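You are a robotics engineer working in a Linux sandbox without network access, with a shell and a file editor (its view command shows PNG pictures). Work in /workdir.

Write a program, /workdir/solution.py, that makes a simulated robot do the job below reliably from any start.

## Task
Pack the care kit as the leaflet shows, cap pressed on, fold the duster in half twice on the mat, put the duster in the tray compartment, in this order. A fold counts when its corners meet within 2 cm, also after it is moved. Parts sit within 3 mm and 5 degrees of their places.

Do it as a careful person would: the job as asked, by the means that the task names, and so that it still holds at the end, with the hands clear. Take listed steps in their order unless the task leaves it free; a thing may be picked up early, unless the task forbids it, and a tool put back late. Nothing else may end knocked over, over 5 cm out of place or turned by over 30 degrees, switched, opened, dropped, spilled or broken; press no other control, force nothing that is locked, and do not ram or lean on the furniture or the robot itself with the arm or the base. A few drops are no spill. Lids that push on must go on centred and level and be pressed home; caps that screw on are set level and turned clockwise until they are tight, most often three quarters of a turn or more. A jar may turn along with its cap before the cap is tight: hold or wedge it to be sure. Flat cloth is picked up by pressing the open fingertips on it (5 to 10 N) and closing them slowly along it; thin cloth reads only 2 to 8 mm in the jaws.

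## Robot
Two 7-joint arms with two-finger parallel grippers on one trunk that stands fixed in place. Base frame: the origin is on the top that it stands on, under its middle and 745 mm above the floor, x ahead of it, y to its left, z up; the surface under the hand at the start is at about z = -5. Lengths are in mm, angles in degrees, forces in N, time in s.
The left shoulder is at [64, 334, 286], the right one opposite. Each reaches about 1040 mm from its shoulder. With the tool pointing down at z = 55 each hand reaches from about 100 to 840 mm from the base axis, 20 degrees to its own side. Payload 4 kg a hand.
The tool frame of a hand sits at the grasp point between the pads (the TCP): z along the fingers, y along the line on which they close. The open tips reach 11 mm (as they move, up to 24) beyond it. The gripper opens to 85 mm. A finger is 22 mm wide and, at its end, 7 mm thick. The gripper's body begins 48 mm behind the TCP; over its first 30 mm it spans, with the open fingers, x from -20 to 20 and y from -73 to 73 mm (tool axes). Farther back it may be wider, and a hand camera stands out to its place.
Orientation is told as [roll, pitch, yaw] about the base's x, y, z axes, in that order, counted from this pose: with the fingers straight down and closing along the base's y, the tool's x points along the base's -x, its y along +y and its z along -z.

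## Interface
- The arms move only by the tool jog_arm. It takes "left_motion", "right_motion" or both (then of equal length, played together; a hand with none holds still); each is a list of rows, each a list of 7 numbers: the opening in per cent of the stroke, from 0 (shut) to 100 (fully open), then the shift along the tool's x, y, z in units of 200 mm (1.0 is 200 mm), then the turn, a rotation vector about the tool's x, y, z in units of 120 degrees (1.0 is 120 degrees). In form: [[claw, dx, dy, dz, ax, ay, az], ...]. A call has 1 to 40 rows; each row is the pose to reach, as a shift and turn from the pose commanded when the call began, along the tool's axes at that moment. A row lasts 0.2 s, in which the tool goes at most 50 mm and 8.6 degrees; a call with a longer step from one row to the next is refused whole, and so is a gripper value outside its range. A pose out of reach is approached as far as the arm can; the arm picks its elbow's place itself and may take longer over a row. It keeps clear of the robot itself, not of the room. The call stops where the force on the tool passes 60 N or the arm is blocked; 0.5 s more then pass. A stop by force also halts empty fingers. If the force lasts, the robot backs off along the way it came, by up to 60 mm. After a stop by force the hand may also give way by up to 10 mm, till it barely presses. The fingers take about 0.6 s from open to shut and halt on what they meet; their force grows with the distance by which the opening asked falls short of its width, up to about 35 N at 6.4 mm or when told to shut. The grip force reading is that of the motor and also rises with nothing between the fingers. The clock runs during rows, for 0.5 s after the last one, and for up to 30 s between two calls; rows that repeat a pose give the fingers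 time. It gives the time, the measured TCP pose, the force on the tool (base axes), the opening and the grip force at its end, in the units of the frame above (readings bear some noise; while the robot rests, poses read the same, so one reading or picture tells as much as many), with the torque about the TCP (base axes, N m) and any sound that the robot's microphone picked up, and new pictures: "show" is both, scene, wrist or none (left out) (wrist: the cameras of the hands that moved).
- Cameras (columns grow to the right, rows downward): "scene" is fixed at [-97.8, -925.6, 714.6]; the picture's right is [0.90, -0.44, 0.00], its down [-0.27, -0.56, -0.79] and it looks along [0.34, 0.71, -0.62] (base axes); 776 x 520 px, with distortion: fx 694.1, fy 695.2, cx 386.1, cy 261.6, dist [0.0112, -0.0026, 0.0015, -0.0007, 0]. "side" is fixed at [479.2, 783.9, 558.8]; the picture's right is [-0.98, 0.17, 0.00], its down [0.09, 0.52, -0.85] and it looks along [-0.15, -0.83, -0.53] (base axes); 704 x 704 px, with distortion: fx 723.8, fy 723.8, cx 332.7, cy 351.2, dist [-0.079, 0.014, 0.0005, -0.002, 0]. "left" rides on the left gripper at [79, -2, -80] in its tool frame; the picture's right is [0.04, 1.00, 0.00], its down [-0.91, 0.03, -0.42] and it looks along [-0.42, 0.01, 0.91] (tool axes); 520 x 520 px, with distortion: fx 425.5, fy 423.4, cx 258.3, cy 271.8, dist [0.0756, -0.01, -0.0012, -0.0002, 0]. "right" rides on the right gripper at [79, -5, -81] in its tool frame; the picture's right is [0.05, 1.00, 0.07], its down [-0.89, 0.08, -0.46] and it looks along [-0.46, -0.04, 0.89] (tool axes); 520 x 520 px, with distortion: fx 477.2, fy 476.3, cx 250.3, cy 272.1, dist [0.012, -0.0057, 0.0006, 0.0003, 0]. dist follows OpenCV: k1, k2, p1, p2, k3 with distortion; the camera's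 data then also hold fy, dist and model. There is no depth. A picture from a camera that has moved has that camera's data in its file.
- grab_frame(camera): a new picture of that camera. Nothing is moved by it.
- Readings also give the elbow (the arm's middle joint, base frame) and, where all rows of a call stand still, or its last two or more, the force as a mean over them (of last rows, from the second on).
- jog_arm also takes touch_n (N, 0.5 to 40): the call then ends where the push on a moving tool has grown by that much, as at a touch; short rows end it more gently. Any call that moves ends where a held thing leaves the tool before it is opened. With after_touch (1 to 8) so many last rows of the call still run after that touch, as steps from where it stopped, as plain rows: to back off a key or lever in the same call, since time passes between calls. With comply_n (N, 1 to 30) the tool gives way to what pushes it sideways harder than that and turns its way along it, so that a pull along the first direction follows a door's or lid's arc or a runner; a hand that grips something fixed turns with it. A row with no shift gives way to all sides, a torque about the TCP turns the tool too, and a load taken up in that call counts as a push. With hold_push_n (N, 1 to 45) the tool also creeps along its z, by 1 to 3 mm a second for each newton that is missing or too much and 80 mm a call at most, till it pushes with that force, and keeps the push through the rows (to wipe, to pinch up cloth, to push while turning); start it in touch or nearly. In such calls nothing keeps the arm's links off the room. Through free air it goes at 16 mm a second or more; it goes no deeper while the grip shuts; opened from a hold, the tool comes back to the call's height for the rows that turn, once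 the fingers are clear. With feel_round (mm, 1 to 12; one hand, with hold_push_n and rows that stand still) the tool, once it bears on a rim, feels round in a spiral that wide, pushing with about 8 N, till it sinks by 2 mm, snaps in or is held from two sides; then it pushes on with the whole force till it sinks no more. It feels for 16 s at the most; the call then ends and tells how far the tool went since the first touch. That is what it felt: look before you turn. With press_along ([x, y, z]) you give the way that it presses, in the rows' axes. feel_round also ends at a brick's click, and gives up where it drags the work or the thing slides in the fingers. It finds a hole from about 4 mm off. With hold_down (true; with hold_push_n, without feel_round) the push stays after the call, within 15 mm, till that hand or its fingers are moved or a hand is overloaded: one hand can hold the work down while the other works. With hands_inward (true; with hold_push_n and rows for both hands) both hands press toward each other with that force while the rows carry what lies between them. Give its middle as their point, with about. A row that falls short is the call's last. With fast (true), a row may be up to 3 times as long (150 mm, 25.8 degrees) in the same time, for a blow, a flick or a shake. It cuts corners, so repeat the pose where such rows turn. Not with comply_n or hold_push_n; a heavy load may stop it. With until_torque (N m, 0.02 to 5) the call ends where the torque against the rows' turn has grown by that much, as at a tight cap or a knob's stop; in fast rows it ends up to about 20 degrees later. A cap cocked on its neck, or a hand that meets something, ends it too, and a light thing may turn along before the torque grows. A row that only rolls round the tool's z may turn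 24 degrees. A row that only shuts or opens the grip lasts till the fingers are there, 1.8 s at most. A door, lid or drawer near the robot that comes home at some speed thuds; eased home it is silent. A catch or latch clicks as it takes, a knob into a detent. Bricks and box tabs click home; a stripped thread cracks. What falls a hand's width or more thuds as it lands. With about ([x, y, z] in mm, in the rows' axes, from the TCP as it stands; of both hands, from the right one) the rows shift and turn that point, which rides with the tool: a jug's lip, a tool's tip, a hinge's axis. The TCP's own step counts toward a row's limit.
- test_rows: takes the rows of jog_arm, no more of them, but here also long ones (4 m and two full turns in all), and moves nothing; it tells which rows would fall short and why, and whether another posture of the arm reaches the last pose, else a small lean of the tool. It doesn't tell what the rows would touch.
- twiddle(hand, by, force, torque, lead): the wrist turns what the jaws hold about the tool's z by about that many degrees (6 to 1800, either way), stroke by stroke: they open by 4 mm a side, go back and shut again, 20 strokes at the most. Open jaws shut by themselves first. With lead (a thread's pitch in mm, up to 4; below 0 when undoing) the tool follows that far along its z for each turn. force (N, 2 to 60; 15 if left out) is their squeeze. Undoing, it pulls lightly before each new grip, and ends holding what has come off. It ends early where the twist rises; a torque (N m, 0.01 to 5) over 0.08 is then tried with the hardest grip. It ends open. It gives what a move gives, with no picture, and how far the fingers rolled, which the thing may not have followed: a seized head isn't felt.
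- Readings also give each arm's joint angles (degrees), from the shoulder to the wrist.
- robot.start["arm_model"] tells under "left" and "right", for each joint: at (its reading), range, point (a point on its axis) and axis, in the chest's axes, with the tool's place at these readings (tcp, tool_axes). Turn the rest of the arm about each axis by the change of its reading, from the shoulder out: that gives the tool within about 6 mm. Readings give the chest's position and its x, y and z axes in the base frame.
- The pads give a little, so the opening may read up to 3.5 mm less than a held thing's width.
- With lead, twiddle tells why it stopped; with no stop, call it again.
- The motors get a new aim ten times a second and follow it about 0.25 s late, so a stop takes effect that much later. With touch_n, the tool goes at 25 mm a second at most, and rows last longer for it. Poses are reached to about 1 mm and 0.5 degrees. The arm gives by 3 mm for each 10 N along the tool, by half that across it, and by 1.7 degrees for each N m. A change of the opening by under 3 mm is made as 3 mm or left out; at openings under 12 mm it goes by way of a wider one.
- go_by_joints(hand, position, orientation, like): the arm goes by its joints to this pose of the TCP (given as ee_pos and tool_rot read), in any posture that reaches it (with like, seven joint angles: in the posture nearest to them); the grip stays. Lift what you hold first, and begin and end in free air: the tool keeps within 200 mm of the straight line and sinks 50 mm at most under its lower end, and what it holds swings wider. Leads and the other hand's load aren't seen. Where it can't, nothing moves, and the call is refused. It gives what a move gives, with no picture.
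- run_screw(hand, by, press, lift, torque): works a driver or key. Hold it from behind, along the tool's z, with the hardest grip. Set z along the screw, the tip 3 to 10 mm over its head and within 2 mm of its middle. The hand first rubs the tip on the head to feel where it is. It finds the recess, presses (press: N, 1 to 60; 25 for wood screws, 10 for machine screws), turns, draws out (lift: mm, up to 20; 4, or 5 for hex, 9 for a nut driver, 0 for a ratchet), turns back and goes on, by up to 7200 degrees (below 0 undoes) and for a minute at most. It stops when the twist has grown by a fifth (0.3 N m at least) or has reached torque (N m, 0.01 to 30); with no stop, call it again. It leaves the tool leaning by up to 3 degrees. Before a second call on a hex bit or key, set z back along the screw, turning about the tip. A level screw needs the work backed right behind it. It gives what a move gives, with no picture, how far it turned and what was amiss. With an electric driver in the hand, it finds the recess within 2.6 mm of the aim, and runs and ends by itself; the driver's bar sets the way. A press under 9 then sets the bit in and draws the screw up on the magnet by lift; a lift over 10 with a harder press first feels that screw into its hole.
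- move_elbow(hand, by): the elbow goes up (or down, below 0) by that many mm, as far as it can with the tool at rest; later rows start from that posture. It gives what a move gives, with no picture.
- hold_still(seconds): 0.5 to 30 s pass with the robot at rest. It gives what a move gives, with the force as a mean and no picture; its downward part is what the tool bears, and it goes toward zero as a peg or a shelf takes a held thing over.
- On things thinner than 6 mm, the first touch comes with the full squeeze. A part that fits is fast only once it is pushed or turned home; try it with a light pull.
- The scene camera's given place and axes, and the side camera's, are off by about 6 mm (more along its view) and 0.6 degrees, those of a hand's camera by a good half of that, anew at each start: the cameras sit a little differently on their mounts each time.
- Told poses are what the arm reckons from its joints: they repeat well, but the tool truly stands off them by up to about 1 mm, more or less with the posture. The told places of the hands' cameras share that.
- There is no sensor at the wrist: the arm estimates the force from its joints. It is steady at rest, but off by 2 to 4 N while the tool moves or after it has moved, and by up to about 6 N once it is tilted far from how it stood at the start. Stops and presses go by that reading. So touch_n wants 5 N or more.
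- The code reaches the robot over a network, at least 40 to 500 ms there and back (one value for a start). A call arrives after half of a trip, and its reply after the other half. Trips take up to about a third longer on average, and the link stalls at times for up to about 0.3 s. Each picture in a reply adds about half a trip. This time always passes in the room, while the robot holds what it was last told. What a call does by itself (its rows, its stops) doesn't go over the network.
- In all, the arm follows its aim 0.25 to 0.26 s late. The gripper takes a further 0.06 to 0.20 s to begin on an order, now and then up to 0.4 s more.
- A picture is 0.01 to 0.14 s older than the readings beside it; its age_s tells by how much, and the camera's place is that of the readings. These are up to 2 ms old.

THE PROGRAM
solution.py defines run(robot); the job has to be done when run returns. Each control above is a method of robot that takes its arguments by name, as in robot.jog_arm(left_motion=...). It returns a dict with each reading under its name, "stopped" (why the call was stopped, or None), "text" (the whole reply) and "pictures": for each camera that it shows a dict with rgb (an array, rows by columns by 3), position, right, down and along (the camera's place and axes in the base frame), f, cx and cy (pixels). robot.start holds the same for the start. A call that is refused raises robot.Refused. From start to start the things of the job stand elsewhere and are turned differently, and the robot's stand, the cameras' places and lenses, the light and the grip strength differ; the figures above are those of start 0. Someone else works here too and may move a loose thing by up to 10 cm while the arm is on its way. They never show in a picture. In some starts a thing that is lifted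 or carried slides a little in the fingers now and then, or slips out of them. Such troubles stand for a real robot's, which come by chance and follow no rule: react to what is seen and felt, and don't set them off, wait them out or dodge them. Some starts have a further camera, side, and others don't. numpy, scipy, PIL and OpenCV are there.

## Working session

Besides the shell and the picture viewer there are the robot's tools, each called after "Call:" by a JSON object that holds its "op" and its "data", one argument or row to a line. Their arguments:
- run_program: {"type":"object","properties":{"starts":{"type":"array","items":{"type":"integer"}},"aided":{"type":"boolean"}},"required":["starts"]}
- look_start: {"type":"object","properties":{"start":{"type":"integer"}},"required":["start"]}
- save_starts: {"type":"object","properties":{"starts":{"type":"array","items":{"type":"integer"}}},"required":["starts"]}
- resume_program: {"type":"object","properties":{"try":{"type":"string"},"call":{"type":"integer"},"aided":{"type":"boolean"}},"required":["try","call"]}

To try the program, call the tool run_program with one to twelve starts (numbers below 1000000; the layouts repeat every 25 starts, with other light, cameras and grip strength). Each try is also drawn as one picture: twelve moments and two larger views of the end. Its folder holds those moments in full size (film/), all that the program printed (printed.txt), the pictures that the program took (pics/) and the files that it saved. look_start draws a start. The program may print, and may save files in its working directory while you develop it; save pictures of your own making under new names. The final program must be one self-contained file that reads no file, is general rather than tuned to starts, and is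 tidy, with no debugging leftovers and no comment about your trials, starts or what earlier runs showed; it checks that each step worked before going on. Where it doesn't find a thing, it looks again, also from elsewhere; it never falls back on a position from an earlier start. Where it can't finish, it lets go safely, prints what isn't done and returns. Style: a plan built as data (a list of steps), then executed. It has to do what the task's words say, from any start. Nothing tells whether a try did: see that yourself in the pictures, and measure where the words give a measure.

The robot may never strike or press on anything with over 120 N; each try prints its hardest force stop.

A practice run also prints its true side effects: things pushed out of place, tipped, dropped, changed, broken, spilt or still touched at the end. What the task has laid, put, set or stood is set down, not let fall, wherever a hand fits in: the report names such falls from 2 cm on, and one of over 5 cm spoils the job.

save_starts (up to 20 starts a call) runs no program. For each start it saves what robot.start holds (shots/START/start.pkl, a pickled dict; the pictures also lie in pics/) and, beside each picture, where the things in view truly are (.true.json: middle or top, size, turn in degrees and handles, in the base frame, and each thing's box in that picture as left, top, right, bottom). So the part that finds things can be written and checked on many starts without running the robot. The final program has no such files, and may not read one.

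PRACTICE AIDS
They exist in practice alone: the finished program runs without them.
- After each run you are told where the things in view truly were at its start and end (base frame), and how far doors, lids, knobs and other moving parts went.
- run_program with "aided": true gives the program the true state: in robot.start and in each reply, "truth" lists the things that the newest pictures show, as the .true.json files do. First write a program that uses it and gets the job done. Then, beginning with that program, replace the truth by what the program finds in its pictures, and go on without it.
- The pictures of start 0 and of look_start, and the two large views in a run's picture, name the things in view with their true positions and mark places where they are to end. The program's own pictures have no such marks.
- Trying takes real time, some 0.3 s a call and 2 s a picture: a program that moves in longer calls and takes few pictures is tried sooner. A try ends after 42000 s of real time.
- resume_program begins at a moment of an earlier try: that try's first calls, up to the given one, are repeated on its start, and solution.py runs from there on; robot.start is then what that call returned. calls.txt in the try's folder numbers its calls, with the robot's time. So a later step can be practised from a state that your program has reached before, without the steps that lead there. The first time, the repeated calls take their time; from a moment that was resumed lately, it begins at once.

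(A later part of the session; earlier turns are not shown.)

```bash
cd /workdir && ls && ls src dev && wc -l src/*.py && cat src/a_base.py src/b_arm.py
```

```text
dev
ds.py
fake.py
lay.py
lg.sh
mk.sh
mkids.py
mont.py
pics
rows.py
runs
seq.py
shots
show.py
solution.py
src
start0
truth_all.txt
tu.py
v
dev:
base0.py
base1.py
hooks.py
hooks2.py
ids.py
pack1.py
run1.py
run2.py
tb.py
x.py

src:
a_base.py
b_arm.py
c_see.py
d_things.py
e_bench.py
f_pack.py
z_plan.py
  141 src/a_base.py
  233 src/b_arm.py
  293 src/c_see.py
   83 src/d_things.py
  224 src/e_bench.py
  297 src/f_pack.py
   36 src/z_plan.py
 1307 total
"""Pack the care kit, fold the duster twice on the mat and lay it in the tray's compartment.

Lengths are in mm, angles in degrees and forces in N. The frames of the tray and of the mat have
x pointing away from the robot, y to its left and z up.
"""
from dataclasses import dataclass
from functools import cached_property, lru_cache
from itertools import islice, product

import cv2
import numpy as np
from scipy.optimize import linear_sum_assignment
from scipy.spatial.transform import Rotation

X, Y, Z = np.eye(3)
FINGERS_DOWN = np.diag([-1.0, 1.0, -1.0])


class Trouble(Exception):
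    """A step did not work out."""


# ---------------------------------------------------------------------------------------------
# Geometry
# ---------------------------------------------------------------------------------------------

def norm(vector):
    return np.linalg.norm(vector, axis=-1)


def unit(vector):
    return vector / np.maximum(norm(vector), 1e-9)[..., None]


def level(vector):
    return vector * [1, 1, 0]


def bearing(vector):
    return np.degrees(np.arctan2(vector[1], vector[0]))


def wrap(angle, period=360):
    return (angle + period / 2) % period - period / 2


def sin(angle):
    return np.sin(np.radians(angle))


def cos(angle):
    return np.cos(np.radians(angle))


def spin(rotation_vector):
    return cv2.Rodrigues(np.radians(np.asarray(rotation_vector, float)))[0]


def spin_of(axes):
    return Rotation.from_matrix(axes).as_rotvec(degrees=True)


def hand_axes(yaw, pitch=0.0):
    """Tool axes with the fingers down, tipped about their closing line (camera up if above 0)."""
    return spin(yaw * Z) @ spin(pitch * Y) @ FINGERS_DOWN


@dataclass(frozen=True)
class Pose:
    """A frame: its origin and, as columns, its axes."""
    at: np.ndarray
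    axes: np.ndarray

    def __matmul__(self, other):
        return Pose(self.out(other.at), self.axes @ other.axes)

    def __add__(self, shift):
        return Pose(self.at + shift, self.axes)

    def out(self, points):
        return np.asarray(points, float) @ self.axes.T + self.at

    def into(self, points):
        return (points - self.at) @ self.axes

    def inverse(self):
        return Pose(-self.at @ self.axes, self.axes.T)

    def turned(self, rotation_vector):
        return Pose(self.at, spin(rotation_vector) @ self.axes)

    def toward(self, other, share):
        return Pose(self.at + share * (other.at - self.at),
                    self.axes @ spin(share * spin_of(self.axes.T @ other.axes)))

    @property
    def yaw(self):
        return bearing(self.axes[:, 0])


def upright(at, yaw=0.0):
    return Pose(np.asarray(at, float), spin(yaw * Z))


@dataclass(frozen=True)
class Block:
    """A box that the hands keep clear of; its edges along z are rounded."""
    pose: Pose
    low: tuple
    high: tuple
    rounding: float = 0.0

    @cached_property
    def top(self):
        return self.pose.out(list(product(*zip(self.low, self.high))))[:, 2].max()

    def distance(self, points):
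        local = self.pose.into(points)
        beyond = np.maximum(self.low - local, local - self.high)
        across = beyond[..., :2] + self.rounding
        side = norm(np.maximum(across, 0)) + np.minimum(across.max(-1), 0) - self.rounding
        end = beyond[..., 2]
        return np.hypot(np.maximum(side, 0), np.maximum(end, 0)) + np.minimum(np.maximum(side, end), 0)


def pillar(at, radius, bottom, top):
    return Block(upright(level(at)), (-radius, -radius, bottom), (radius, radius, top), radius)


def box_skin(low, high, spacing):
    """Points on the faces of a box."""
    ticks = [np.linspace(a, b, int(np.ceil((b - a) / spacing)) + 1) for a, b in zip(low, high)]
    grid = np.stack(np.meshgrid(*ticks), -1).reshape(-1, 3)
    return grid[(np.isclose(grid, low) | np.isclose(grid, high)).any(1)]


def ring(radius, height, count):
    angles = (np.arange(count) + 0.5) * 360 / count
    return np.c_[radius * cos(angles), radius * sin(angles), np.full(count, height)]


# ---------------------------------------------------------------------------------------------
# The arms
# ---------------------------------------------------------------------------------------------

STROKE = 85.0
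PAD_HALF_WIDTH = 11.0


def tip_reach(gap):
    """How far the fingertips stand beyond the TCP; they swing on a linkage."""
    return np.sqrt(57.1 ** 2 - (gap / 2 - 5) ** 2) - 32.6


def finger_boxes(gap):
    """Pad, back and knuckle of both fingers, each as its low and high corner in the tool frame."""
    inner, tip = gap / 2, tip_reach(gap)
    boxes = [((-11, inner, tip - 40), (11, inner + 7.5, tip)),
             ((-11, inner + 7, tip - 40), (11, inner + 14, tip - 6)),
             ((-16, inner, tip - 70), (16, inner + 31, tip - 39))]
    return boxes + [((a[0], -b[1], a[2]), (b[0], -a[1], b[2])) for a, b in boxes]


@lru_cache(None)
def hand_skin(gap):
    """Points on the fingers, linkage, palm, counterweight, cameras and wrist, in the tool frame."""
    linkage = 64 + gap / 8
    boxes = [((-10, -linkage, -90), (10, linkage, -50)), ((-20, -42, -100), (20, 42, -48)),
             ((-55, -16, -119), (-30, 16, -82)), ((63, -13, -115), (97, 13, -83)),
             ((35, -46, -165), (80, 46, -142))]
    return np.vstack([box_skin(*box, 8) for box in finger_boxes(gap)]
                     + [box_skin(*box, 16) for box in boxes]
                     + [ring(39 if z > -260 else 55, z, 14) for z in range(-100, -350, -20)])


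class Arm:
    """One arm: its readings, and its kinematics with the elbow straight above the reach."""

    def __init__(self, body, name):
        self.body, self.name = body, name
        model = body.reply["arm_model"][name]
        points = np.array(model["point"]) + body.reply["chest position"]
        self.shoulder = level(points[0]) + points[1, 2] * Z
        self.upper, self.fore = norm(points[3] - points[1]), norm(points[5] - points[3])
        self.hand = norm(np.subtract(model["tcp"], model["point"][5]))
        self.sense = np.sign(model["axis"][0][2])
        self.limits = np.array(model["range"])
        self.aim = self.pose
        self.aim_gap = min(self.gap, STROKE)
        self.load = np.empty((0, 3))
        self.camera_error = upright(np.zeros(3))
        self.mount = self.pose.inverse() @ self.look().camera

    def reading(self, key):
        return np.array(self.body.reply[f"{self.name}_{key}"], float)

    @property
    def pose(self):
        turn = Rotation.from_euler("xyz", self.reading("tool_rot"), degrees=True)
        return Pose(self.reading("ee_pos"), turn.as_matrix() @ FINGERS_DOWN)

    @property
    def gap(self):
        return float(self.reading("finger_gap"))

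    def joints_for(self, pose):
        wrist = pose.at - self.hand * pose.axes[:, 2] - self.shoulder
        stretch = (wrist @ wrist - self.upper ** 2 - self.fore ** 2) / (2 * self.upper * self.fore)
        elbow = np.degrees(np.arccos(np.clip(stretch, -1, 1)))
        lift = bearing([wrist[2], norm(wrist[:2])]) - bearing(
            [self.upper + self.fore * cos(elbow), self.fore * sin(elbow)])
        rest = (spin(bearing(wrist) * Z) @ spin((lift + elbow) * Y)).T @ pose.axes * [-1, -1, 1]
        twist = wrap(bearing(rest[:, 2]), 180)
        rest = spin(-twist * Z) @ rest
        bend, roll = bearing([rest[2, 2], rest[0, 2]]), bearing([rest[1, 1], rest[1, 0]])
        return np.array([self.sense * bearing(wrist), lift, 0, elbow,
                         -self.sense * twist, bend, -self.sense * roll])

    def pose_for(self, joints):
        twists = joints[::2] * self.sense * [1, -1, -1, -1]
        at, axes = self.shoulder, np.eye(3)
        for twist, bend, length in zip(twists, joints[1::2], (self.upper, self.fore, self.hand)):
            axes = axes @ spin(twist * Z) @ spin(bend * Y)
            at = at + length * axes[:, 2]
        return Pose(at, axes @ spin(twists[3] * Z) * [-1, -1, 1])

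    def slack(self, pose):
        """Degrees left to the nearest joint limit; a nearly straight elbow counts as one."""
        joints = self.joints_for(pose)
        return min((joints - self.limits[:, 0]).min(), (self.limits[:, 1] - joints).min(),
                   (joints[3] - 14) / 2)

    def move(self, *waypoints, **options):
        return self.body.move({self: waypoints}, **options)

    def set_gap(self, gap, rows=2):
        self.move((self.aim, gap), rows=rows, dwell=1)

    def settle(self, pose):
        """Go to a pose nearby and take out what the joints' friction leaves over."""
        for _ in range(4):
            self.aim = self.pose
            self.move(pose, step=20, dwell=1)
            self.check()
            if norm(self.pose.at - pose.at) < 0.3:
                break

    def swing(self, pose):
        """Go to a pose by the joints, in the planned posture."""
        angles = Rotation.from_matrix(pose.axes @ FINGERS_DOWN).as_euler("xyz", degrees=True)
        reply = self.body.call("go_by_joints", hand=self.name, position=pose.at.tolist(),
                               orientation=angles.tolist(), like=self.joints_for(pose).tolist())
        self.aim = self.pose if reply["stopped"] else pose
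        self.check()

    def check(self):
        if self.body.reply["stopped"]:
            raise Trouble(f"the {self.name} arm was stopped: {self.body.reply['stopped']}")

    def clearance(self, poses, blocks, gap=None, load=None):
        """The least distance from the hand and its load, at these poses, to the blocks."""
        skin = np.vstack([hand_skin(round(self.aim_gap if gap is None else gap)),
                          self.load if load is None else load])
        points = np.vstack([pose.out(skin) for pose in poses])
        coarse = points[::12]
        near = [block for block in blocks if block.distance(coarse).min() < 90]
        return min([block.distance(points).min() for block in near], default=50.0)

    def raised(self, pose, height, radius, straight):
        """The pose moved up to a height and out from the arm's column, where it is short of them."""
        outward = level(pose.at - self.shoulder)
        return Pose(pose.at + max(0, height - pose.at[2]) * Z + max(0, radius - norm(outward)) * unit(outward),
                    hand_axes(bearing(pose.axes[:, 1]) - 90) if straight else pose.axes)

    def sweep(self, start, end):
        """The tool's poses while the joints go evenly from one set of angles to another."""
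        count = int(np.abs((end - start) * [3, 3, 2, 3, 1, 2, 0.8]).max() / 6) + 3
        return [self.pose_for(joints) for joints in np.linspace(start, end, count)]

    def route(self, goal, blocks):
        """The lowest chain of joint moves to the goal that stays clear of the blocks."""
        start, here = self.pose, self.reading("joint angles")
        wanted = min(20, self.clearance([start, goal], blocks) - 2)
        floor = min(start.at[2], goal.at[2])
        routes = [[goal]]
        for straight, rise, radius in product((False, True), (0, 40, 80, 130, 200, 280), (0, 180, 320)):
            first, last = (self.raised(pose, floor + rise, radius, straight) for pose in (start, goal))
            vias = [via for via, end in ((first, start), (last, goal)) if norm(via.at - end.at) > 5]
            if vias and all(self.slack(via) > 0 for via in vias):
                routes.append(vias + [goal])
        best, widest = None, min(3, wanted)
        for route in routes:
            stops = [here] + [self.joints_for(pose) for pose in route]
            room = self.clearance([pose for a, b in zip(stops, stops[1:]) for pose in self.sweep(a, b)], blocks)
            if room >= wanted:
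                return route
            if room > widest:
                best, widest = route, room
        if best is None:
            raise Trouble(f"the {self.name} arm has no clear way")
        return best

    def travel(self, goal, blocks):
        """Go to a pose by a clear way; a load is carried slowly."""
        for pose in self.route(goal, blocks):
            if len(self.load):
                if self.move(*self.sweep(self.joints_for(self.aim), self.joints_for(pose))[1:], step=22):
                    continue
                self.check()
            self.swing(pose)

    def look(self):
        return View(self, self.body.robot.grab_frame(camera=self.name)["pictures"][self.name])

    def blocks(self):
        """Its hand and cameras, for the other arm to keep clear of."""
        return [Block(self.pose, (-45, -75, -330), (45, 75, 25), 30), Block(self.pose, (0, -46, -165), (97, 46, -83))]


class Body:
    """The robot: both arms, their cameras and the latest readings."""

    def __init__(self, robot):
        self.robot, self.reply = robot, robot.start
        self.left, self.right = Arm(self, "left"), Arm(self, "right")

    def call(self, control, **arguments):
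        try:
            self.reply = getattr(self.robot, control)(**arguments)
        except self.robot.Refused as refusal:
            raise Trouble(f"{control} was refused: {refusal}") from None
        return self.reply

    def move(self, paths, step=40.0, rows=1, dwell=0, **options):
        """Lead hands together along straight lines through waypoints: poses or (pose, gap) pairs.

        Each leg takes at least so many rows, of at most one step each. Tells whether all were run.
        """
        tracks = {arm: [(arm.aim, arm.aim_gap)] for arm in paths}
        for ends in zip(*paths.values()):
            legs = [(track, *track[-1], *(end if isinstance(end, tuple) else (end, track[-1][1])))
                    for track, end in zip(tracks.values(), ends)]
            count = int(np.ceil(max(max(rows, norm(b.at - a.at) / step, norm(spin_of(a.axes.T @ b.axes)) / 8)
                                    for _, a, _, b, _ in legs)))
            for track, a, gap_a, b, gap_b in legs:
                track += [(a.toward(b, share), gap_a + share * (gap_b - gap_a))
                          for share in np.arange(1, count + 1) / count]
        tracks = {arm: track[1:] + track[-1:] * dwell for arm, track in tracks.items()}
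        for first in range(0, max(map(len, tracks.values())), 40):
            motions = {}
            for arm, track in tracks.items():
                batch, back = track[first:first + 40], arm.aim.inverse()
                motions[f"{arm.name}_motion"] = [
                    np.r_[np.clip(100 * gap / STROKE, 0, 100), (back @ pose).at / 200,
                          spin_of((back @ pose).axes) / 120].tolist() for pose, gap in batch]
                arm.aim, arm.aim_gap = batch[-1]
            reply = self.call("jog_arm", **motions, **options)
            cut_short = bool(reply["stopped"]) or "out of reach" in reply["text"]
            if cut_short or "hold_push_n" in options:
                for arm in paths:
                    arm.aim = arm.pose
            if cut_short:
                return False
        return True

    def blocks(self, table):
        """The robot's own columns, foot plates, shoulders and middle post."""
        blocks = [pillar(np.zeros(3), 47, table, 400), Block(upright(np.zeros(3)), (-80, -25, 60), (80, 25, 135))]
        for arm in (self.left, self.right):
            blocks += [pillar(arm.shoulder, 48, table, 330), pillar(arm.shoulder, 75, 190, 335),
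                       Block(upright(level(arm.shoulder)), (-56, -56, table), (56, 56, 1))]
        return blocks
```

```bash
cd /workdir && cat src/c_see.py src/d_things.py
```

```text
# ---------------------------------------------------------------------------------------------
# Seeing
# ---------------------------------------------------------------------------------------------

def sample(image, pixels):
    """The image's values at pixels of any array shape; zero outside it."""
    flat = pixels.reshape(-1, 2).astype(np.float32)
    padded = np.resize(flat, (-(-max(len(flat), 1) // 512), 512, 2))
    values = cv2.remap(image, padded, None, cv2.INTER_LINEAR)
    return values.reshape(-1, *image.shape[2:])[:len(flat)].reshape(pixels.shape[:-1] + image.shape[2:])


def blur(image, sigma):
    return cv2.GaussianBlur(image, (0, 0), sigma)


def sharpness(slope, brightness):
    """From 0 to 1, how surely a change of colour from pixel to pixel is an edge."""
    return slope ** 2 / (slope ** 2 + (1 + 0.015 * brightness) ** 2)


class View:
    """A hand camera's picture. It shares the arm's correction of where that camera sits."""

    def __init__(self, arm, picture):
        self.arm, self.tool = arm, arm.pose
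        self.rgb = picture["rgb"].astype(np.float32)
        self.soft = blur(self.rgb, 0.7)
        axes = np.transpose([picture["right"], picture["down"], picture["along"]])
        self.told = Pose(np.array(picture["position"]), Rotation.from_matrix(axes).as_matrix())
        self.focal = np.array([picture["f"], picture.get("fy", picture["f"])])
        self.middle = np.array([picture["cx"], picture["cy"]])
        self.lens = picture.get("dist", np.zeros(5))
        self.free = np.zeros(self.rgb.shape[:2], np.float32)
        self.free[3:-3, 3:-3] = 1
        for low, high in finger_boxes(arm.gap):
            corners = self.tool.out(box_skin(np.subtract(low, 1.2), np.add(high, 1.2), 100))
            cv2.fillConvexPoly(self.free, cv2.convexHull(self.project(corners).astype(np.int32)), 0)

    @property
    def camera(self):
        return self.told @ self.arm.camera_error

    @cached_property
    def grain(self):
        """The picture smoothed, with how speckled it is as a fourth colour."""
        grey = self.rgb.mean(-1)
        speckle = cv2.medianBlur(abs(blur(grey, 0.6) - cv2.medianBlur(grey, 5)), 5)
        return blur(np.dstack([self.rgb, 25 * np.minimum(speckle, 0.03 * grey)]), 1.5)

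    def project(self, points):
        local = self.camera.into(points)
        x, y = (local[..., axis] / np.maximum(local[..., 2], 1) for axis in (0, 1))
        k1, k2, p1, p2, k3 = self.lens
        r2 = np.minimum(x * x + y * y, 1.5)
        gain = 1 + r2 * (k1 + r2 * (k2 + r2 * k3)) + 2 * np.clip(p1 * y + p2 * x, -0.1, 0.1)
        return np.stack([x * gain + p2 * r2, y * gain + p1 * r2], -1) * self.focal + self.middle

    def sees(self, points, blocks=()):
        """Which points are in the picture and hidden neither by the fingers nor by the blocks."""
        seen = sample(self.free, self.project(points)) > 0.99
        if len(blocks) and seen.any():
            rays = points + np.arange(2, 150, 5)[:, None, None] * unit(self.camera.at - points)
            for block in blocks:
                if block.distance(rays[::3, ::6]).min() < 25:
                    seen &= block.distance(rays).min(0) > 0.5
        return seen

    def edges(self, points, tangents, reach, rough=False):
        """Seek the edge across each outline point: the direction sought, the offset and its weight.

        The edge of a rough thing is sought in a wide band, and also where its speckles begin.
        """
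        pixels = self.project(points)
        along = unit(self.project(points + 0.5 * tangents) - pixels)
        across = along[:, ::-1] * [1, -1]
        offsets = np.arange(-reach - 1, reach + 1.1, 0.5)
        band = np.linspace(-1, 1, 15 if rough else 3)
        half_band = 5 * self.focal[0] / norm(points - self.camera.at)[:, None] if rough else 1.5
        patch = sample(self.rgb if rough else self.soft,
                       pixels + offsets[:, None, None] * across + band[:, None, None, None] * half_band * along)
        colours = patch.mean(0)
        brightness = colours.mean(-1)[2:-2]
        if rough:
            colours = np.dstack([colours, 4 * np.minimum(patch.mean(-1).std(0), 0.12 * brightness.mean())])
        slope = norm(colours[4:] + colours[3:-1] - colours[1:-3] - colours[:-4]) / 3
        offsets = offsets[2:-2, None]
        crest = (slope[1:-1] >= slope[2:]) & (slope[1:-1] >= slope[:-2])
        slant = 0 if rough else norm(patch[-1] - patch[0])[2:-2] / 3
        sure = sharpness(np.maximum(slope - 2 * slant, 0), brightness)
        merit = crest * (sure * slope ** 0.3 * np.exp(-(offsets / reach) ** 2))[1:-1]
        best, each = merit.argmax(0) + 1, np.arange(len(points))
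        before, peak, after = (slope[best + step, each] for step in (-1, 0, 1))
        between = np.clip(0.25 * (after - before) / np.maximum(2 * peak - before - after, 1e-6), -0.3, 0.3)
        return across, offsets[best, 0] + between, sure[best, each] * crest[best - 1, each]

    def match(self, shape, pose, reach, blocks=()):
        """The points of a shape's outline that show, in its own frame, and the edges near them."""
        points, tangents = shape.outline(pose.into(self.camera.at))
        seen = self.sees(pose.out(points), blocks)
        if not seen.any():
            return points[:0], np.empty((0, 2)), np.empty(0), np.empty(0)
        return points[seen], *self.edges(pose.out(points[seen]), tangents[seen] @ pose.axes.T, reach, shape.rough)


def hits(shape, pose, views, blocks=()):
    """From 0 to 1, how well each point of a shape's outline at this pose lies on an edge in the views."""
    matches = (view.match(shape, pose, 4, blocks) for view in views)
    return np.concatenate([[]] + [weights * np.exp(-(offsets / 1.8) ** 4) for _, _, offsets, weights in matches])


def support(shape, pose, views, blocks=()):
    """The share of a shape's outline that lies on edges."""
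    found = hits(shape, pose, views, blocks)
    return found.sum() / max(len(found), 30)


def tone_miss(tone, points, views):
    """How far what the views show at the points is from a tone; 1 is a clear miss.

    A tone is the share of red less that of blue, the log of the brightness against the picture's, and the speckle.
    """
    tones = []
    for view in views:
        if view.sees(points).mean() > 0.7:
            *colour, speckle = np.median(sample(view.grain, view.project(points)), 0) + 3
            tones.append(((colour[0] - colour[2]) / sum(colour), np.log(np.mean(colour) / np.median(view.soft[::8, ::8])),
                          speckle / np.mean(colour)))
    if tone is None: return tones
    return norm((np.median(tones, 0) - tone) / (0.2, 1.0, 0.5)) if tones else 1.5


def fit(shape, pose, views, give, blocks=(), reaches=(10, 6, 4, 3), pivot=None, camera_give=(0,) * 6):
    """Move a shape until its outline lies on the edges in the views.

    The gives tell how far it, and the camera on the hand, may shift along and turn about their axes.
    It turns about its middle, or else about the pivot.
    """
    pivot = upright(shape.height / 2 * Z if pivot is None else pivot)
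    scale = np.r_[give, camera_give].astype(float)
    if not views:
        return pose
    loose, arm = scale > 0, views[0].arm
    camera_error, amounts = arm.camera_error, np.zeros(loose.sum())

    def placed(amounts):
        change = np.zeros(12)
        change[loose] = amounts * scale[loose]
        arm.camera_error = camera_error @ Pose(change[6:9], spin(change[9:]))
        return pose @ pivot @ Pose(change[:3], spin(change[3:6])) @ pivot.inverse()

    def misses(amounts, targets):
        now = placed(amounts)
        return np.concatenate([[]] + [(view.project(now.out(points)) * across).sum(1) - marks
                                      for view, points, across, marks in targets])

    for reach in reaches:
        now, targets, sureness = placed(amounts), [], []
        for view in views:
            points, across, offsets, weights = view.match(shape, now, reach, blocks)
            targets.append((view, points, across, (view.project(now.out(points)) * across).sum(1) + offsets))
            sureness = np.r_[sureness, weights]
        first = misses(amounts, targets)
        slopes = np.array([(misses(amounts + step, targets) - first) / 0.01 for step in 0.01 * np.eye(len(amounts))])
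        change = 0 * amounts
        for tolerance in reach * np.array([1, 0.5, 0.3, 0.2, 0.2, 0.2]):
            weighted = slopes * sureness ** 2 / (1 + ((first + change @ slopes) / tolerance) ** 2)
            change = -np.linalg.solve(weighted @ slopes.T + np.eye(len(amounts)), weighted @ first + amounts)
        amounts = amounts + change
    return placed(amounts)


def best_fit(shape, guesses, views, give, blocks=(), reaches=(6, 4, 3)):
    """Fit each guess; gives the poses with their support, best first."""
    poses = [fit(shape, guess, views, give, blocks, reaches) for guess in guesses]
    return sorted(((pose, support(shape, pose, views, blocks)) for pose in poses), key=lambda each: -each[1])


def edge_map(views, grid, rough):
    """The edges that the views show on a level grid: sureness and twice their direction, as complex numbers."""
    total, count = 0, 0.3
    for view in views:
        pixels = view.project(grid)
        seen = cv2.erode(sample(view.free, pixels), np.ones((3, 3)))
        image = sample(view.grain if rough else view.soft, pixels)
        slopes = cv2.Sobel(image, -1, 0, 1, scale=0.125) - 1j * cv2.Sobel(image, -1, 1, 0, scale=0.125)
        edges = (slopes ** 2).sum(-1) + 1e-6
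        total = total + seen * edges / abs(edges) * sharpness(abs(edges) ** 0.5 / 2, image[..., :3].mean(-1))
        count = count + seen
    return total / count


def seek(shape, rests, views, middle, span, pixel=1.5):
    """Likely poses of a shape around a place, best first. Each rest is a height and turn it may have."""
    ticks = np.arange(-span, span, pixel)
    grid = level(middle) + ticks[:, None, None] * Y + ticks[None, :, None] * X
    maps, best, which = {}, np.zeros(grid.shape[:2], np.float32), np.zeros(grid.shape[:2], int)
    for index, rest in enumerate(rests):
        points, tangents = shape.outline(rest.into(300 * Z))
        points, tangents = rest.out(points), tangents @ rest.axes.T
        height = round(np.quantile(points[:, 2], 0.4, method="lower"))
        if height not in maps:
            maps[height] = edge_map(views, grid + height * Z, shape.rough)
        cells = np.round(points[:, 1::-1] / pixel).astype(int)
        size = abs(cells).max() + 3
        kernel = np.zeros((2 * size + 1, 2 * size + 1), complex)
        np.add.at(kernel, tuple(cells.T + size), (tangents[:, 0] + 1j * tangents[:, 1]) ** 2 / len(points))
        score = sum(cv2.filter2D(part(maps[height]), -1, blur(part(kernel), 0.7)) for part in (np.real, np.imag))
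        which[score > best] = index
        best = np.maximum(best, score)
    peaks = np.argwhere((best == cv2.dilate(best, np.ones((9, 9)))) & (best > 0.1))
    return [rests[which[cell]] + grid[cell] for cell in sorted(map(tuple, peaks), key=lambda cell: -best[cell])]


def line_outline(start, end, spacing, margin=0.0):
    """Points along a line, short of its ends by the margin, and their tangents."""
    start, end = np.asarray(start, float), np.asarray(end, float)
    length = norm(end - start) - 2 * margin
    count = max(round(length / spacing), 1)
    tangents = np.tile(unit(end - start), (count, 1))
    return start + tangents * (margin + length * (np.arange(count)[:, None] + 0.5) / count), tangents


def joined(outlines):
    return tuple(np.vstack(column) for column in zip(*outlines))


def rectangle_outline(x, y, half_x, half_y, spacing):
    corners = np.array([[1, 1, 0], [-1, 1, 0], [-1, -1, 0], [1, -1, 0]]) * [half_x, half_y, 0] + [x, y, 0]
    return joined(line_outline(corners[index - 1], corners[index], spacing) for index in range(4))


def circle_outline(x, y, z, radius, count):
    spokes = ring(1.0, 0.0, count)
    return radius * spokes + [x, y, z], np.cross(Z, spokes)


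class Flat:
    """A shape that is known by lines in one plane."""
    rough, height = False, 0

    def __init__(self, *outlines):
        self.points, self.tangents = joined(outlines)

    def outline(self, _eye):
        return self.points, self.tangents


class Round:
    """A turned shape, known by its radius at each height and by the rings that show on it."""
    rough = False

    def __init__(self, profile, rings):
        self.profile = profile
        self.radii, self.heights = np.transpose(profile)
        self.half, self.height = (self.radii.max(),) * 2, self.heights.max()
        self.skin = np.vstack([ring(np.interp(z, self.heights, self.radii), z, 18)
                               for z in np.unique(np.r_[self.heights, np.arange(0, self.height, 10)])])
        self.rings = joined(circle_outline(0, 0, z, radius, round(10 + 1.5 * radius)) for radius, z in rings)

    def outline(self, eye):
        outlines = [self.rings]
        for (r0, z0), (r1, z1) in zip(self.profile, self.profile[1:]):
            grazing = (r0 + (r1 - r0) * (eye[2] - z0) / (z1 - z0)) / max(norm(eye[:2]), 1e-6)
            if z1 - z0 > 4 and abs(grazing) < 1:
                for side in (-1, 1):
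                    spoke = spin((bearing(eye) + side * np.degrees(np.arccos(grazing))) * Z) @ X
                    outlines.append(line_outline(r0 * spoke + z0 * Z, r1 * spoke + z1 * Z, 2.5))
        points, tangents = joined(outlines)
        rays = points + np.geomspace(1, 90, 14)[:, None, None] * unit(eye - points)
        inside = norm(rays[..., :2]) < np.interp(rays[..., 2], self.heights, self.radii, 0, 0) - 0.1
        shown = ~inside.any(0)
        return points[shown], tangents[shown]


class Speckled:
    """A box with a speckled skin."""
    rough = True

    def __init__(self, half, height):
        self.half, self.height = half, height
        self.skin = box_skin((-half[0], -half[1], 0), (*half, height), 10)

    def outline(self, eye):
        half, middle = np.r_[self.half, self.height / 2], self.height / 2 * Z
        outlines = []
        for signs in map(np.array, product((-1, 0, 1), repeat=3)):
            if np.count_nonzero(signs) == 2 and (signs * (eye - middle) > half).any():
                centre, along = middle + signs * half, (signs == 0) * half
                outlines.append(line_outline(centre - along, centre + along, 3, margin=3))
        return joined(outlines)


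# ---------------------------------------------------------------------------------------------
# The things of the job
# ---------------------------------------------------------------------------------------------

@dataclass(frozen=True, eq=False)
class Part:
    """A part of the kit, with its seat in the tray. Its frame is in the middle of its foot."""
    name: str
    shape: object
    seat: Pose
    depth: float      # how far it goes into its seat
    overlap: float    # how far down from its top the fingers reach
    tone: tuple 

    @property
    def middle(self):
        return self.shape.height / 2 * Z

    @property
    def skin(self):
        return self.shape.skin

    def block(self, pose):
        x, y = self.shape.half
        return Block(pose, (-x, -y, 0), (x, y, self.shape.height), 0 if self.shape.rough else x)

    def flipped(self, pose):
        """The pose with its ends changed over."""
        return pose @ Pose(2 * self.middle, spin(180 * Y))

    def rest(self, spot, axes):
        """Its pose with these axes, resting on a level surface with its middle above the spot."""
        pose = Pose(-level(axes @ self.middle), axes)
        return pose + spot + -pose.out(self.skin)[:, 2].min() * Z

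    def rests(self, floor, fallen):
        """The poses in which it may stand, or also lie, on a level surface at the origin."""
        if self.shape.rough:
            turns = product([0 * X, 90 * X, 90 * Y] if fallen else [0 * X], range(0, 180, 12))
        else:
            turns = [(0 * X, 0)] + [(90 * Y, yaw) for yaw in range(0, 360, 6) if fallen]
            turns += [(180 * X, 0)] if fallen and self.shape.height < 2 * self.shape.half[0] else []
        return [self.rest(floor * Z, spin(yaw * Z) @ spin(tip)) for tip, yaw in turns]

    def tone_miss(self, pose, views):
        core = np.vstack([self.middle + share * (self.skin - self.middle) for share in (0.3, 0.7)])
        return tone_miss(self.tone, pose.out(core), views)


STICK = Round([(6, 0), (7, 1), (7, 58), (6, 60)], [(7, 1), (6.1, 60)])
TIN = Part("wax tin", Round([(24, 0), (25, 1.2), (25, 27), (24, 28)], [(25, 1.2), (24.3, 27.8), (20.2, 28)]),
           upright([-66, 60, -14]), 14, 16, (0.0, 0.2, 0.15))
CORK = Part("cork block", Speckled((22.5, 15), 34), upright([-56, -3, -18], 90), 18, 18, (0.12, 0.15, 0.75))
BOTTLE = Part("oil bottle", Round([(15, 0), (16, 1.2), (16, 60), (9, 72), (7.8, 72.1), (7.8, 83), (7, 84)],
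                                  [(16, 1.2), (16, 60), (9, 72), (7.4, 83.7)]),
              upright([-60, -66, -24]), 24, 52, (0.33, -0.55, 0.3))
CAP = Part("bottle cap", Round([(11.5, 0), (11.5, 16), (10.5, 17)], [(8.3, 0), (11.5, 0), (10.9, 16.7)]),
           BOTTLE.seat + 72 * Z, 12, 13, (0.0, 0.5, 0.1))
WHITE = Part("white wax stick", STICK, upright([-130, -69, -24]), 24, 28, (0.03, 0.3, 0.15))
WALNUT = Part("walnut wax stick", STICK, upright([-130, -23, -24]), 24, 28, (0.18, -0.9, 0.3))
BEECH = Part("beech wax stick", STICK, upright([-130, 23, -24]), 24, 28, (0.25, -0.05, 0.2))
BRUSH = Part("wax brush", Round([(7, 0), (8, 1), (8, 54), (8.2, 70), (9.5, 84), (7, 90)],
                                [(8, 1), (8.1, 54), (8.4, 70), (7.1, 90)]),
             upright([-130, 69, -24]), 24, 55, (0.25, -0.3, 0.2))
LOOSE, RACKED = (TIN, CORK, BOTTLE, CAP), (WHITE, WALNUT, BEECH, BRUSH)
EITHER_END_UP = (CORK, WHITE, WALNUT, BEECH)

TRAY_HALF, TRAY_HEIGHT = (168, 100), 30
COMPARTMENT_MIDDLE, COMPARTMENT_HALF, COMPARTMENT_DEPTH = (70, 0), (90, 92), 24
TRAY = Flat(rectangle_outline(0, 0, *TRAY_HALF, 12), rectangle_outline(*COMPARTMENT_MIDDLE, *COMPARTMENT_HALF, 12),
            rectangle_outline(*CORK.seat.at[:2], 15.5, 23, 6),
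            *(circle_outline(*part.seat.at[:2], 0, radius, round(8 + radius / 1.5)) for part, radius in
              ((TIN, 25.4), (BOTTLE, 16.5), (WHITE, 7.5), (WALNUT, 7.5), (BEECH, 7.5), (BRUSH, 8.5))))
RACK_HALF, RACK_HEIGHT, RACK_HOLES, RACK_DEPTH = (100, 19), 18, (-75, -25, 25, 75), 14
RACK_TONE = (0.0, -0.3, 0.25)
RACK = Flat(rectangle_outline(0, 0, *RACK_HALF, 5))
MAT_HALF, MAT_HEIGHT = (175, 190), 3
MAT = Flat(rectangle_outline(0, 0, *MAT_HALF, 12))
LEAFLET_HALF, LEAFLET_RISE, LEAFLET_DEPTH = 210, np.array([138, 0, 262]), 200
LEAFLET = Flat(line_outline(-LEAFLET_HALF * Y, LEAFLET_HALF * Y, 7),
               *(line_outline(side * Y, side * Y + LEAFLET_RISE / 25, 2) for side in (-LEAFLET_HALF, LEAFLET_HALF)))
```

```bash
cd /workdir && cat src/e_bench.py
```

```text
# ---------------------------------------------------------------------------------------------
# Finding things
# ---------------------------------------------------------------------------------------------

NOMINAL_TABLE = -5.0
LIKELY = 0.42
OVERVIEW = ((-20, 430), (20, 430), (56, 530))
SWEEP = ((95, 170), (30, 170), (15, 400), (8, 630), (-22, 630), (-20, 400),
         (-30, 170), (-55, 400), (-52, 630), (-90, 400), (-90, 170))


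class Bench:
    """What is known of the work on the table, and the ways to look at it."""

    def __init__(self, robot):
        self.body = Body(robot)
        self.left, self.right = self.body.left, self.body.right
        self.tray = self.mat = self.rack = self.leaflet = None
        self.places, self.packed = {}, []
        self.searching = True

    @property
    def table(self):
        return NOMINAL_TABLE if self.tray is None else self.tray.at[2] - TRAY_HEIGHT

    def ground(self):
        """The table and the low things on which a part can rest."""
        blocks = [Block(upright(self.table * Z), (-2e3, -2e3, -500), (2e3, 2e3, 0))]
        for pose, (x, y) in ((self.mat, MAT_HALF), (self.rack, RACK_HALF)):
            blocks += [] if pose is None else [Block(pose, (-x, -y, -40), (x, y, 0))]
        if self.tray is not None:
            (x, y), (length, width) = TRAY_HALF, COMPARTMENT_HALF
            near, far = COMPARTMENT_MIDDLE[0] - length, COMPARTMENT_MIDDLE[0] + length
            blocks += [Block(self.tray, (x0, y0, -40), (x1, y1, top)) for x0, y0, x1, y1, top in (
                (-x, -y, near, y, 0), (far, -y, x, y, 0), (-x, -y, x, -width, 0), (-x, width, x, y, 0),
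                (-x, -y, x, y, -COMPARTMENT_DEPTH))]
        return blocks

    def floor_at(self, point):
        """The height of the ground under a point."""
        tops = [(block, block.pose.at[2] + block.high[2]) for block in self.ground()]
        return max(top for block, top in tops if block.distance(level(point) + (top - 1) * Z) < 0)

    def parts(self, *without):
        places = self.places | {part: self.tray @ part.seat for part in self.packed}
        return [part.block(pose) for part, pose in places.items() if part not in without]

    def room(self):
        """The robot's trunk, the leaning leaflet and all that is behind it."""
        blocks = self.body.blocks(self.table)
        if self.leaflet is not None:
            blocks += [Block(self.leaflet, (LEAFLET_DEPTH, -2e3, -500), (2e3, 2e3, 2e3))]
            blocks += [Block(self.leaflet, (LEAFLET_RISE[0] * step / 8, -LEAFLET_HALF, -40),
                             (LEAFLET_DEPTH, LEAFLET_HALF, LEAFLET_RISE[2] * (step + 1) / 8)) for step in range(8)]
        return blocks

    def blocks(self, arm, *without):
        """All that an arm has to keep clear of. While a part is missing, it may stand anywhere."""
        other = self.left if arm is self.right else self.right
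        unknown = [Block(upright(self.table * Z), (-2e3, -2e3, 0), (2e3, 2e3, 95))] if self.searching else []
        return self.ground() + self.parts(*without) + self.room() + other.blocks() + unknown

    def look_at(self, arm, target, distance, turn=0.0, pitch=20.0, part=None):
        """Take a picture of a point from as near to the wanted distance, turn and pitch as is safe."""
        blocks, screens = self.blocks(arm), self.parts(part) + self.room()
        changes = product((0, -40, 50, 110, 200), (0, -20, 20, -45, 45), (0, -10, 10, -20, 20, -32, 32))
        for farther, aside, tip in sorted(changes, key=lambda change: norm(np.divide(change, (60, 30, 12)))):
            axes = hand_axes(bearing(target - arm.shoulder) + 180 + turn + aside, pitch + tip)
            pose = Pose(target - axes @ arm.mount.out((distance + farther) * (Z - 0.08 * Y)), axes)
            if arm.slack(pose) < 3 or arm.clearance([pose], blocks) < 22:
                continue
            sight = np.linspace(target, (pose @ arm.mount).at, 40)
            if part is None or all(block.distance(sight).min() > 3 for block in screens):
                arm.travel(pose, blocks)
                arm.move(pose)
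                return [arm.look()]
        return []

    def look_around(self, spots, distance, offset):
        """Pictures of spots on the table, each given by its bearing and distance from the right arm."""
        foot = level(self.right.shoulder) + self.table * Z
        return [view for azimuth, radius in spots for view in self.look_at(
            self.right, foot + spin((azimuth + offset) * Z) @ X * radius, distance, pitch=min(25, radius / 14))]

    def find_tray(self, views):
        """Find the tray, look at it from all round and correct where the camera sits by it."""
        rests = [upright((self.table + TRAY_HEIGHT) * Z, yaw) for yaw in range(0, 360, 3)]
        guesses = seek(TRAY, rests, views, 400 * X, 620, 3)[:4]
        self.tray = confirmed("tray", best_fit(TRAY, guesses, views, (10, 10, 10, 0, 0, 3), reaches=(10, 6, 4)), 0.5)
        self.calibrate(self.right, views)

    def calibrate(self, arm, views=()):
        views = list(views)
        for distance, turn, pitch in ((360, 0, 10), (260, -80, 5), (260, 0, -15), (260, 80, 5)):
            views += self.look_at(arm, self.tray.out(-85 * X), distance, turn, pitch)
        self.tray = fit(TRAY, self.tray, views, (10, 10, 10, 0, 0, 3), self.parts(), (14, 10, 6, 3, 2),
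                        camera_give=(3, 3, 3, 0.4, 0.4, 0.4))
        if support(TRAY, self.tray, views, self.parts()) < 0.6:
            arm.camera_error = upright(np.zeros(3))
            raise Trouble("the tray does not look right from near by")

    def find_mat(self, views):
        rests = [upright((self.table + MAT_HEIGHT) * Z, self.tray.yaw + turn) for turn in range(-44, 45, 2)]
        guesses = seek(MAT, rests, views, self.tray.at, 620, 3)[:4]
        self.mat = confirmed("mat", best_fit(MAT, guesses, views, (10, 10, 0, 0, 0, 3), reaches=(10, 6, 4)), 0.7)

    def find_leaflet(self, views):
        guesses = [guess for guess in seek(LEAFLET, [upright(self.table * Z, self.mat.yaw)], views, self.mat.at, 700, 3)
                   if 0 < self.mat.into(guess.at)[0] - MAT_HALF[0] < 120]
        self.leaflet = confirmed("leaflet", best_fit(LEAFLET, guesses[:1], views, (10, 10, 0, 0, 0, 1)), 0.5)

    def find_rack(self, views):
        rests = [upright((self.table + RACK_HEIGHT) * Z, yaw) for yaw in range(0, 180, 3)]
        taken = self.ground()[1:] + self.room()
        guesses = (guess for guess in seek(RACK, rests, views, self.right.shoulder + 300 * X, 520, 2.5)[:200]
                   if all(block.distance(guess.out(RACK.points) - 16 * Z).min() > 3 for block in taken)
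                   and tone_miss(RACK_TONE, guess.out(0.75 * RACK.points), views) < 0.9)
        self.rack = confirmed("rack", best_fit(RACK, islice(guesses, 3), views, (10, 10, 0, 0, 0, 3)), 0.4)

    def read_rack(self):
        """See which part stands in which hole of the rack."""
        across = wrap(self.rack.yaw + 90 - bearing(self.rack.at - self.right.shoulder), 180)
        views = [view for turn in (across, across - np.copysign(150, across))
                 for view in self.look_at(self.right, self.rack.at + 20 * Z, 310, turn, 0)]
        self.rack = fit(RACK, self.rack, views, (3, 3, 0, 0, 0, 2), reaches=(5, 3))
        holes = [self.rack @ upright([hole, 0, -RACK_DEPTH]) for hole in RACK_HOLES]
        table = [[self.judge(part, [hole], views, (1.5, 1.5, 0.5, 0, 0, 0))[0] for hole in holes] for part in RACKED]
        order = linear_sum_assignment([[score for _, score in row] for row in table], maximize=True)[1]
        for part, row, hole in zip(RACKED, table, order):
            if row[hole][1] > LIKELY:
                self.places[part] = row[hole][0]

    def is_free(self, point, *without):
        return all(block.distance(point) > 4 for block in self.parts(*without) + self.room())

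    def screens(self, part):
        """What may hide a part."""
        return self.ground() + self.parts(part, BOTTLE if part is CAP else part) + self.body.blocks(self.table)

    def judge(self, part, guesses, views, give, reaches=(6, 4, 3)):
        """Fit guesses at a part's pose and score them by outline and colour, the best attested first."""
        screens, scored = self.screens(part), []
        for guess in guesses:
            pose = fit(part.shape, guess, views, give, screens, reaches)
            found = hits(part.shape, pose, views, screens)
            score = found.sum() / max(len(found), 30) - 0.3 * part.tone_miss(pose, views) ** 2
            scored.append((score * len(found) ** 0.4, pose, score))
        return [each[1:] for each in sorted(scored, key=lambda each: -each[0])]

    def sightings(self, part, views, middle, span, fallen):
        """Where the views may show a part, with scores, best first."""
        guesses = []
        for floor in self.table + np.array([0, RACK_HEIGHT, TRAY_HEIGHT] if fallen else [0]):
            poses = seek(part.shape, part.rests(floor, fallen), views, middle, span)[:400]
            rises = ((pose, self.floor_at(pose.out(part.middle)) - floor) for pose in poses
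                     if self.is_free(pose.out(part.middle), part) and part.tone_miss(pose, views) < 1.3)
            guesses += islice((pose + rise * Z for pose, rise in rises if abs(rise) < 7), 8)
        return self.judge(part, guesses, views, (5, 5, 4, 8, 8, 8) if fallen else (5, 5, 0, 0, 0, 8))

    def confirm(self, part, guess):
        """Look from two sides whether a part is about at this pose, and if so note just how."""
        views = [view for turn in (-55, 55)
                 for view in self.look_at(self.right, guess.out(part.middle), 250, turn, -5, part)]
        if not views:
            return False
        pose, score = self.judge(part, [guess, part.flipped(guess)], views, (4, 4, 3, 5, 5, 5), (12, 8, 5, 3))[0]
        if score > LIKELY:
            self.places[part] = pose
        return score > LIKELY

    def search(self, part, near=None):
        """Look for a part that is not where it was: first round a place, then all over the table."""
        self.places.pop(part, None)
        self.searching = True
        for offset in (None, 0, 17)[near is None:]:
            if offset is None:
                middle, span = level(near) + self.table * Z, 230
                views = [view for turn in (-70, 0, 70) for view in self.look_at(self.right, middle, 420, turn, 14)]
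            else:
                views, middle, span = self.look_around(SWEEP, 440, offset), self.right.shoulder + 300 * X, 520
            for guess, score in self.sightings(part, views, middle, span, True)[:3]:
                if score > LIKELY / 2 and self.confirm(part, guess):
                    self.searching = False
                    return
        raise Trouble(f"the {part.name} was not found")


def confirmed(name, scored, least):
    """The best of the scored poses, if it scores well enough."""
    if not scored or scored[0][1] < least:
        raise Trouble(f"the {name} was not found")
    return scored[0][0]


def find_furniture(bench, attempt):
    """Find the tray, the mat and the leaflet."""
    park(bench, bench.left)
    views = bench.look_around(OVERVIEW, 600, (0, -18, 14)[attempt % 3])
    bench.find_tray(views)
    bench.find_mat(views)
    bench.find_leaflet(views)


def find_parts(bench, attempt):
    """Find the rack and all the parts of the kit."""
    bench.rack, bench.places = None, {}
    views = bench.look_around(SWEEP, 440, (0, 17, -12)[attempt % 3])
    bench.find_rack(views)
    bench.read_rack()
    for part in LOOSE + RACKED:
        if part not in bench.places:
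            sightings = bench.sightings(part, views, bench.right.shoulder + 300 * X, 520, False)
            if not any(score > LIKELY / 2 and bench.confirm(part, guess) for guess, score in sightings[:2]):
                bench.search(part)
                bench.searching = True
    bench.searching = False


def park(bench, arm):
    """Put a hand out of the way, high up in front of its own shoulder."""
    azimuth = -20 * np.sign(arm.shoulder[1])
    arm.travel(Pose(arm.shoulder + spin(azimuth * Z) @ X * 150 + 165 * Z, hand_axes(azimuth + 180)), bench.blocks(arm))
```

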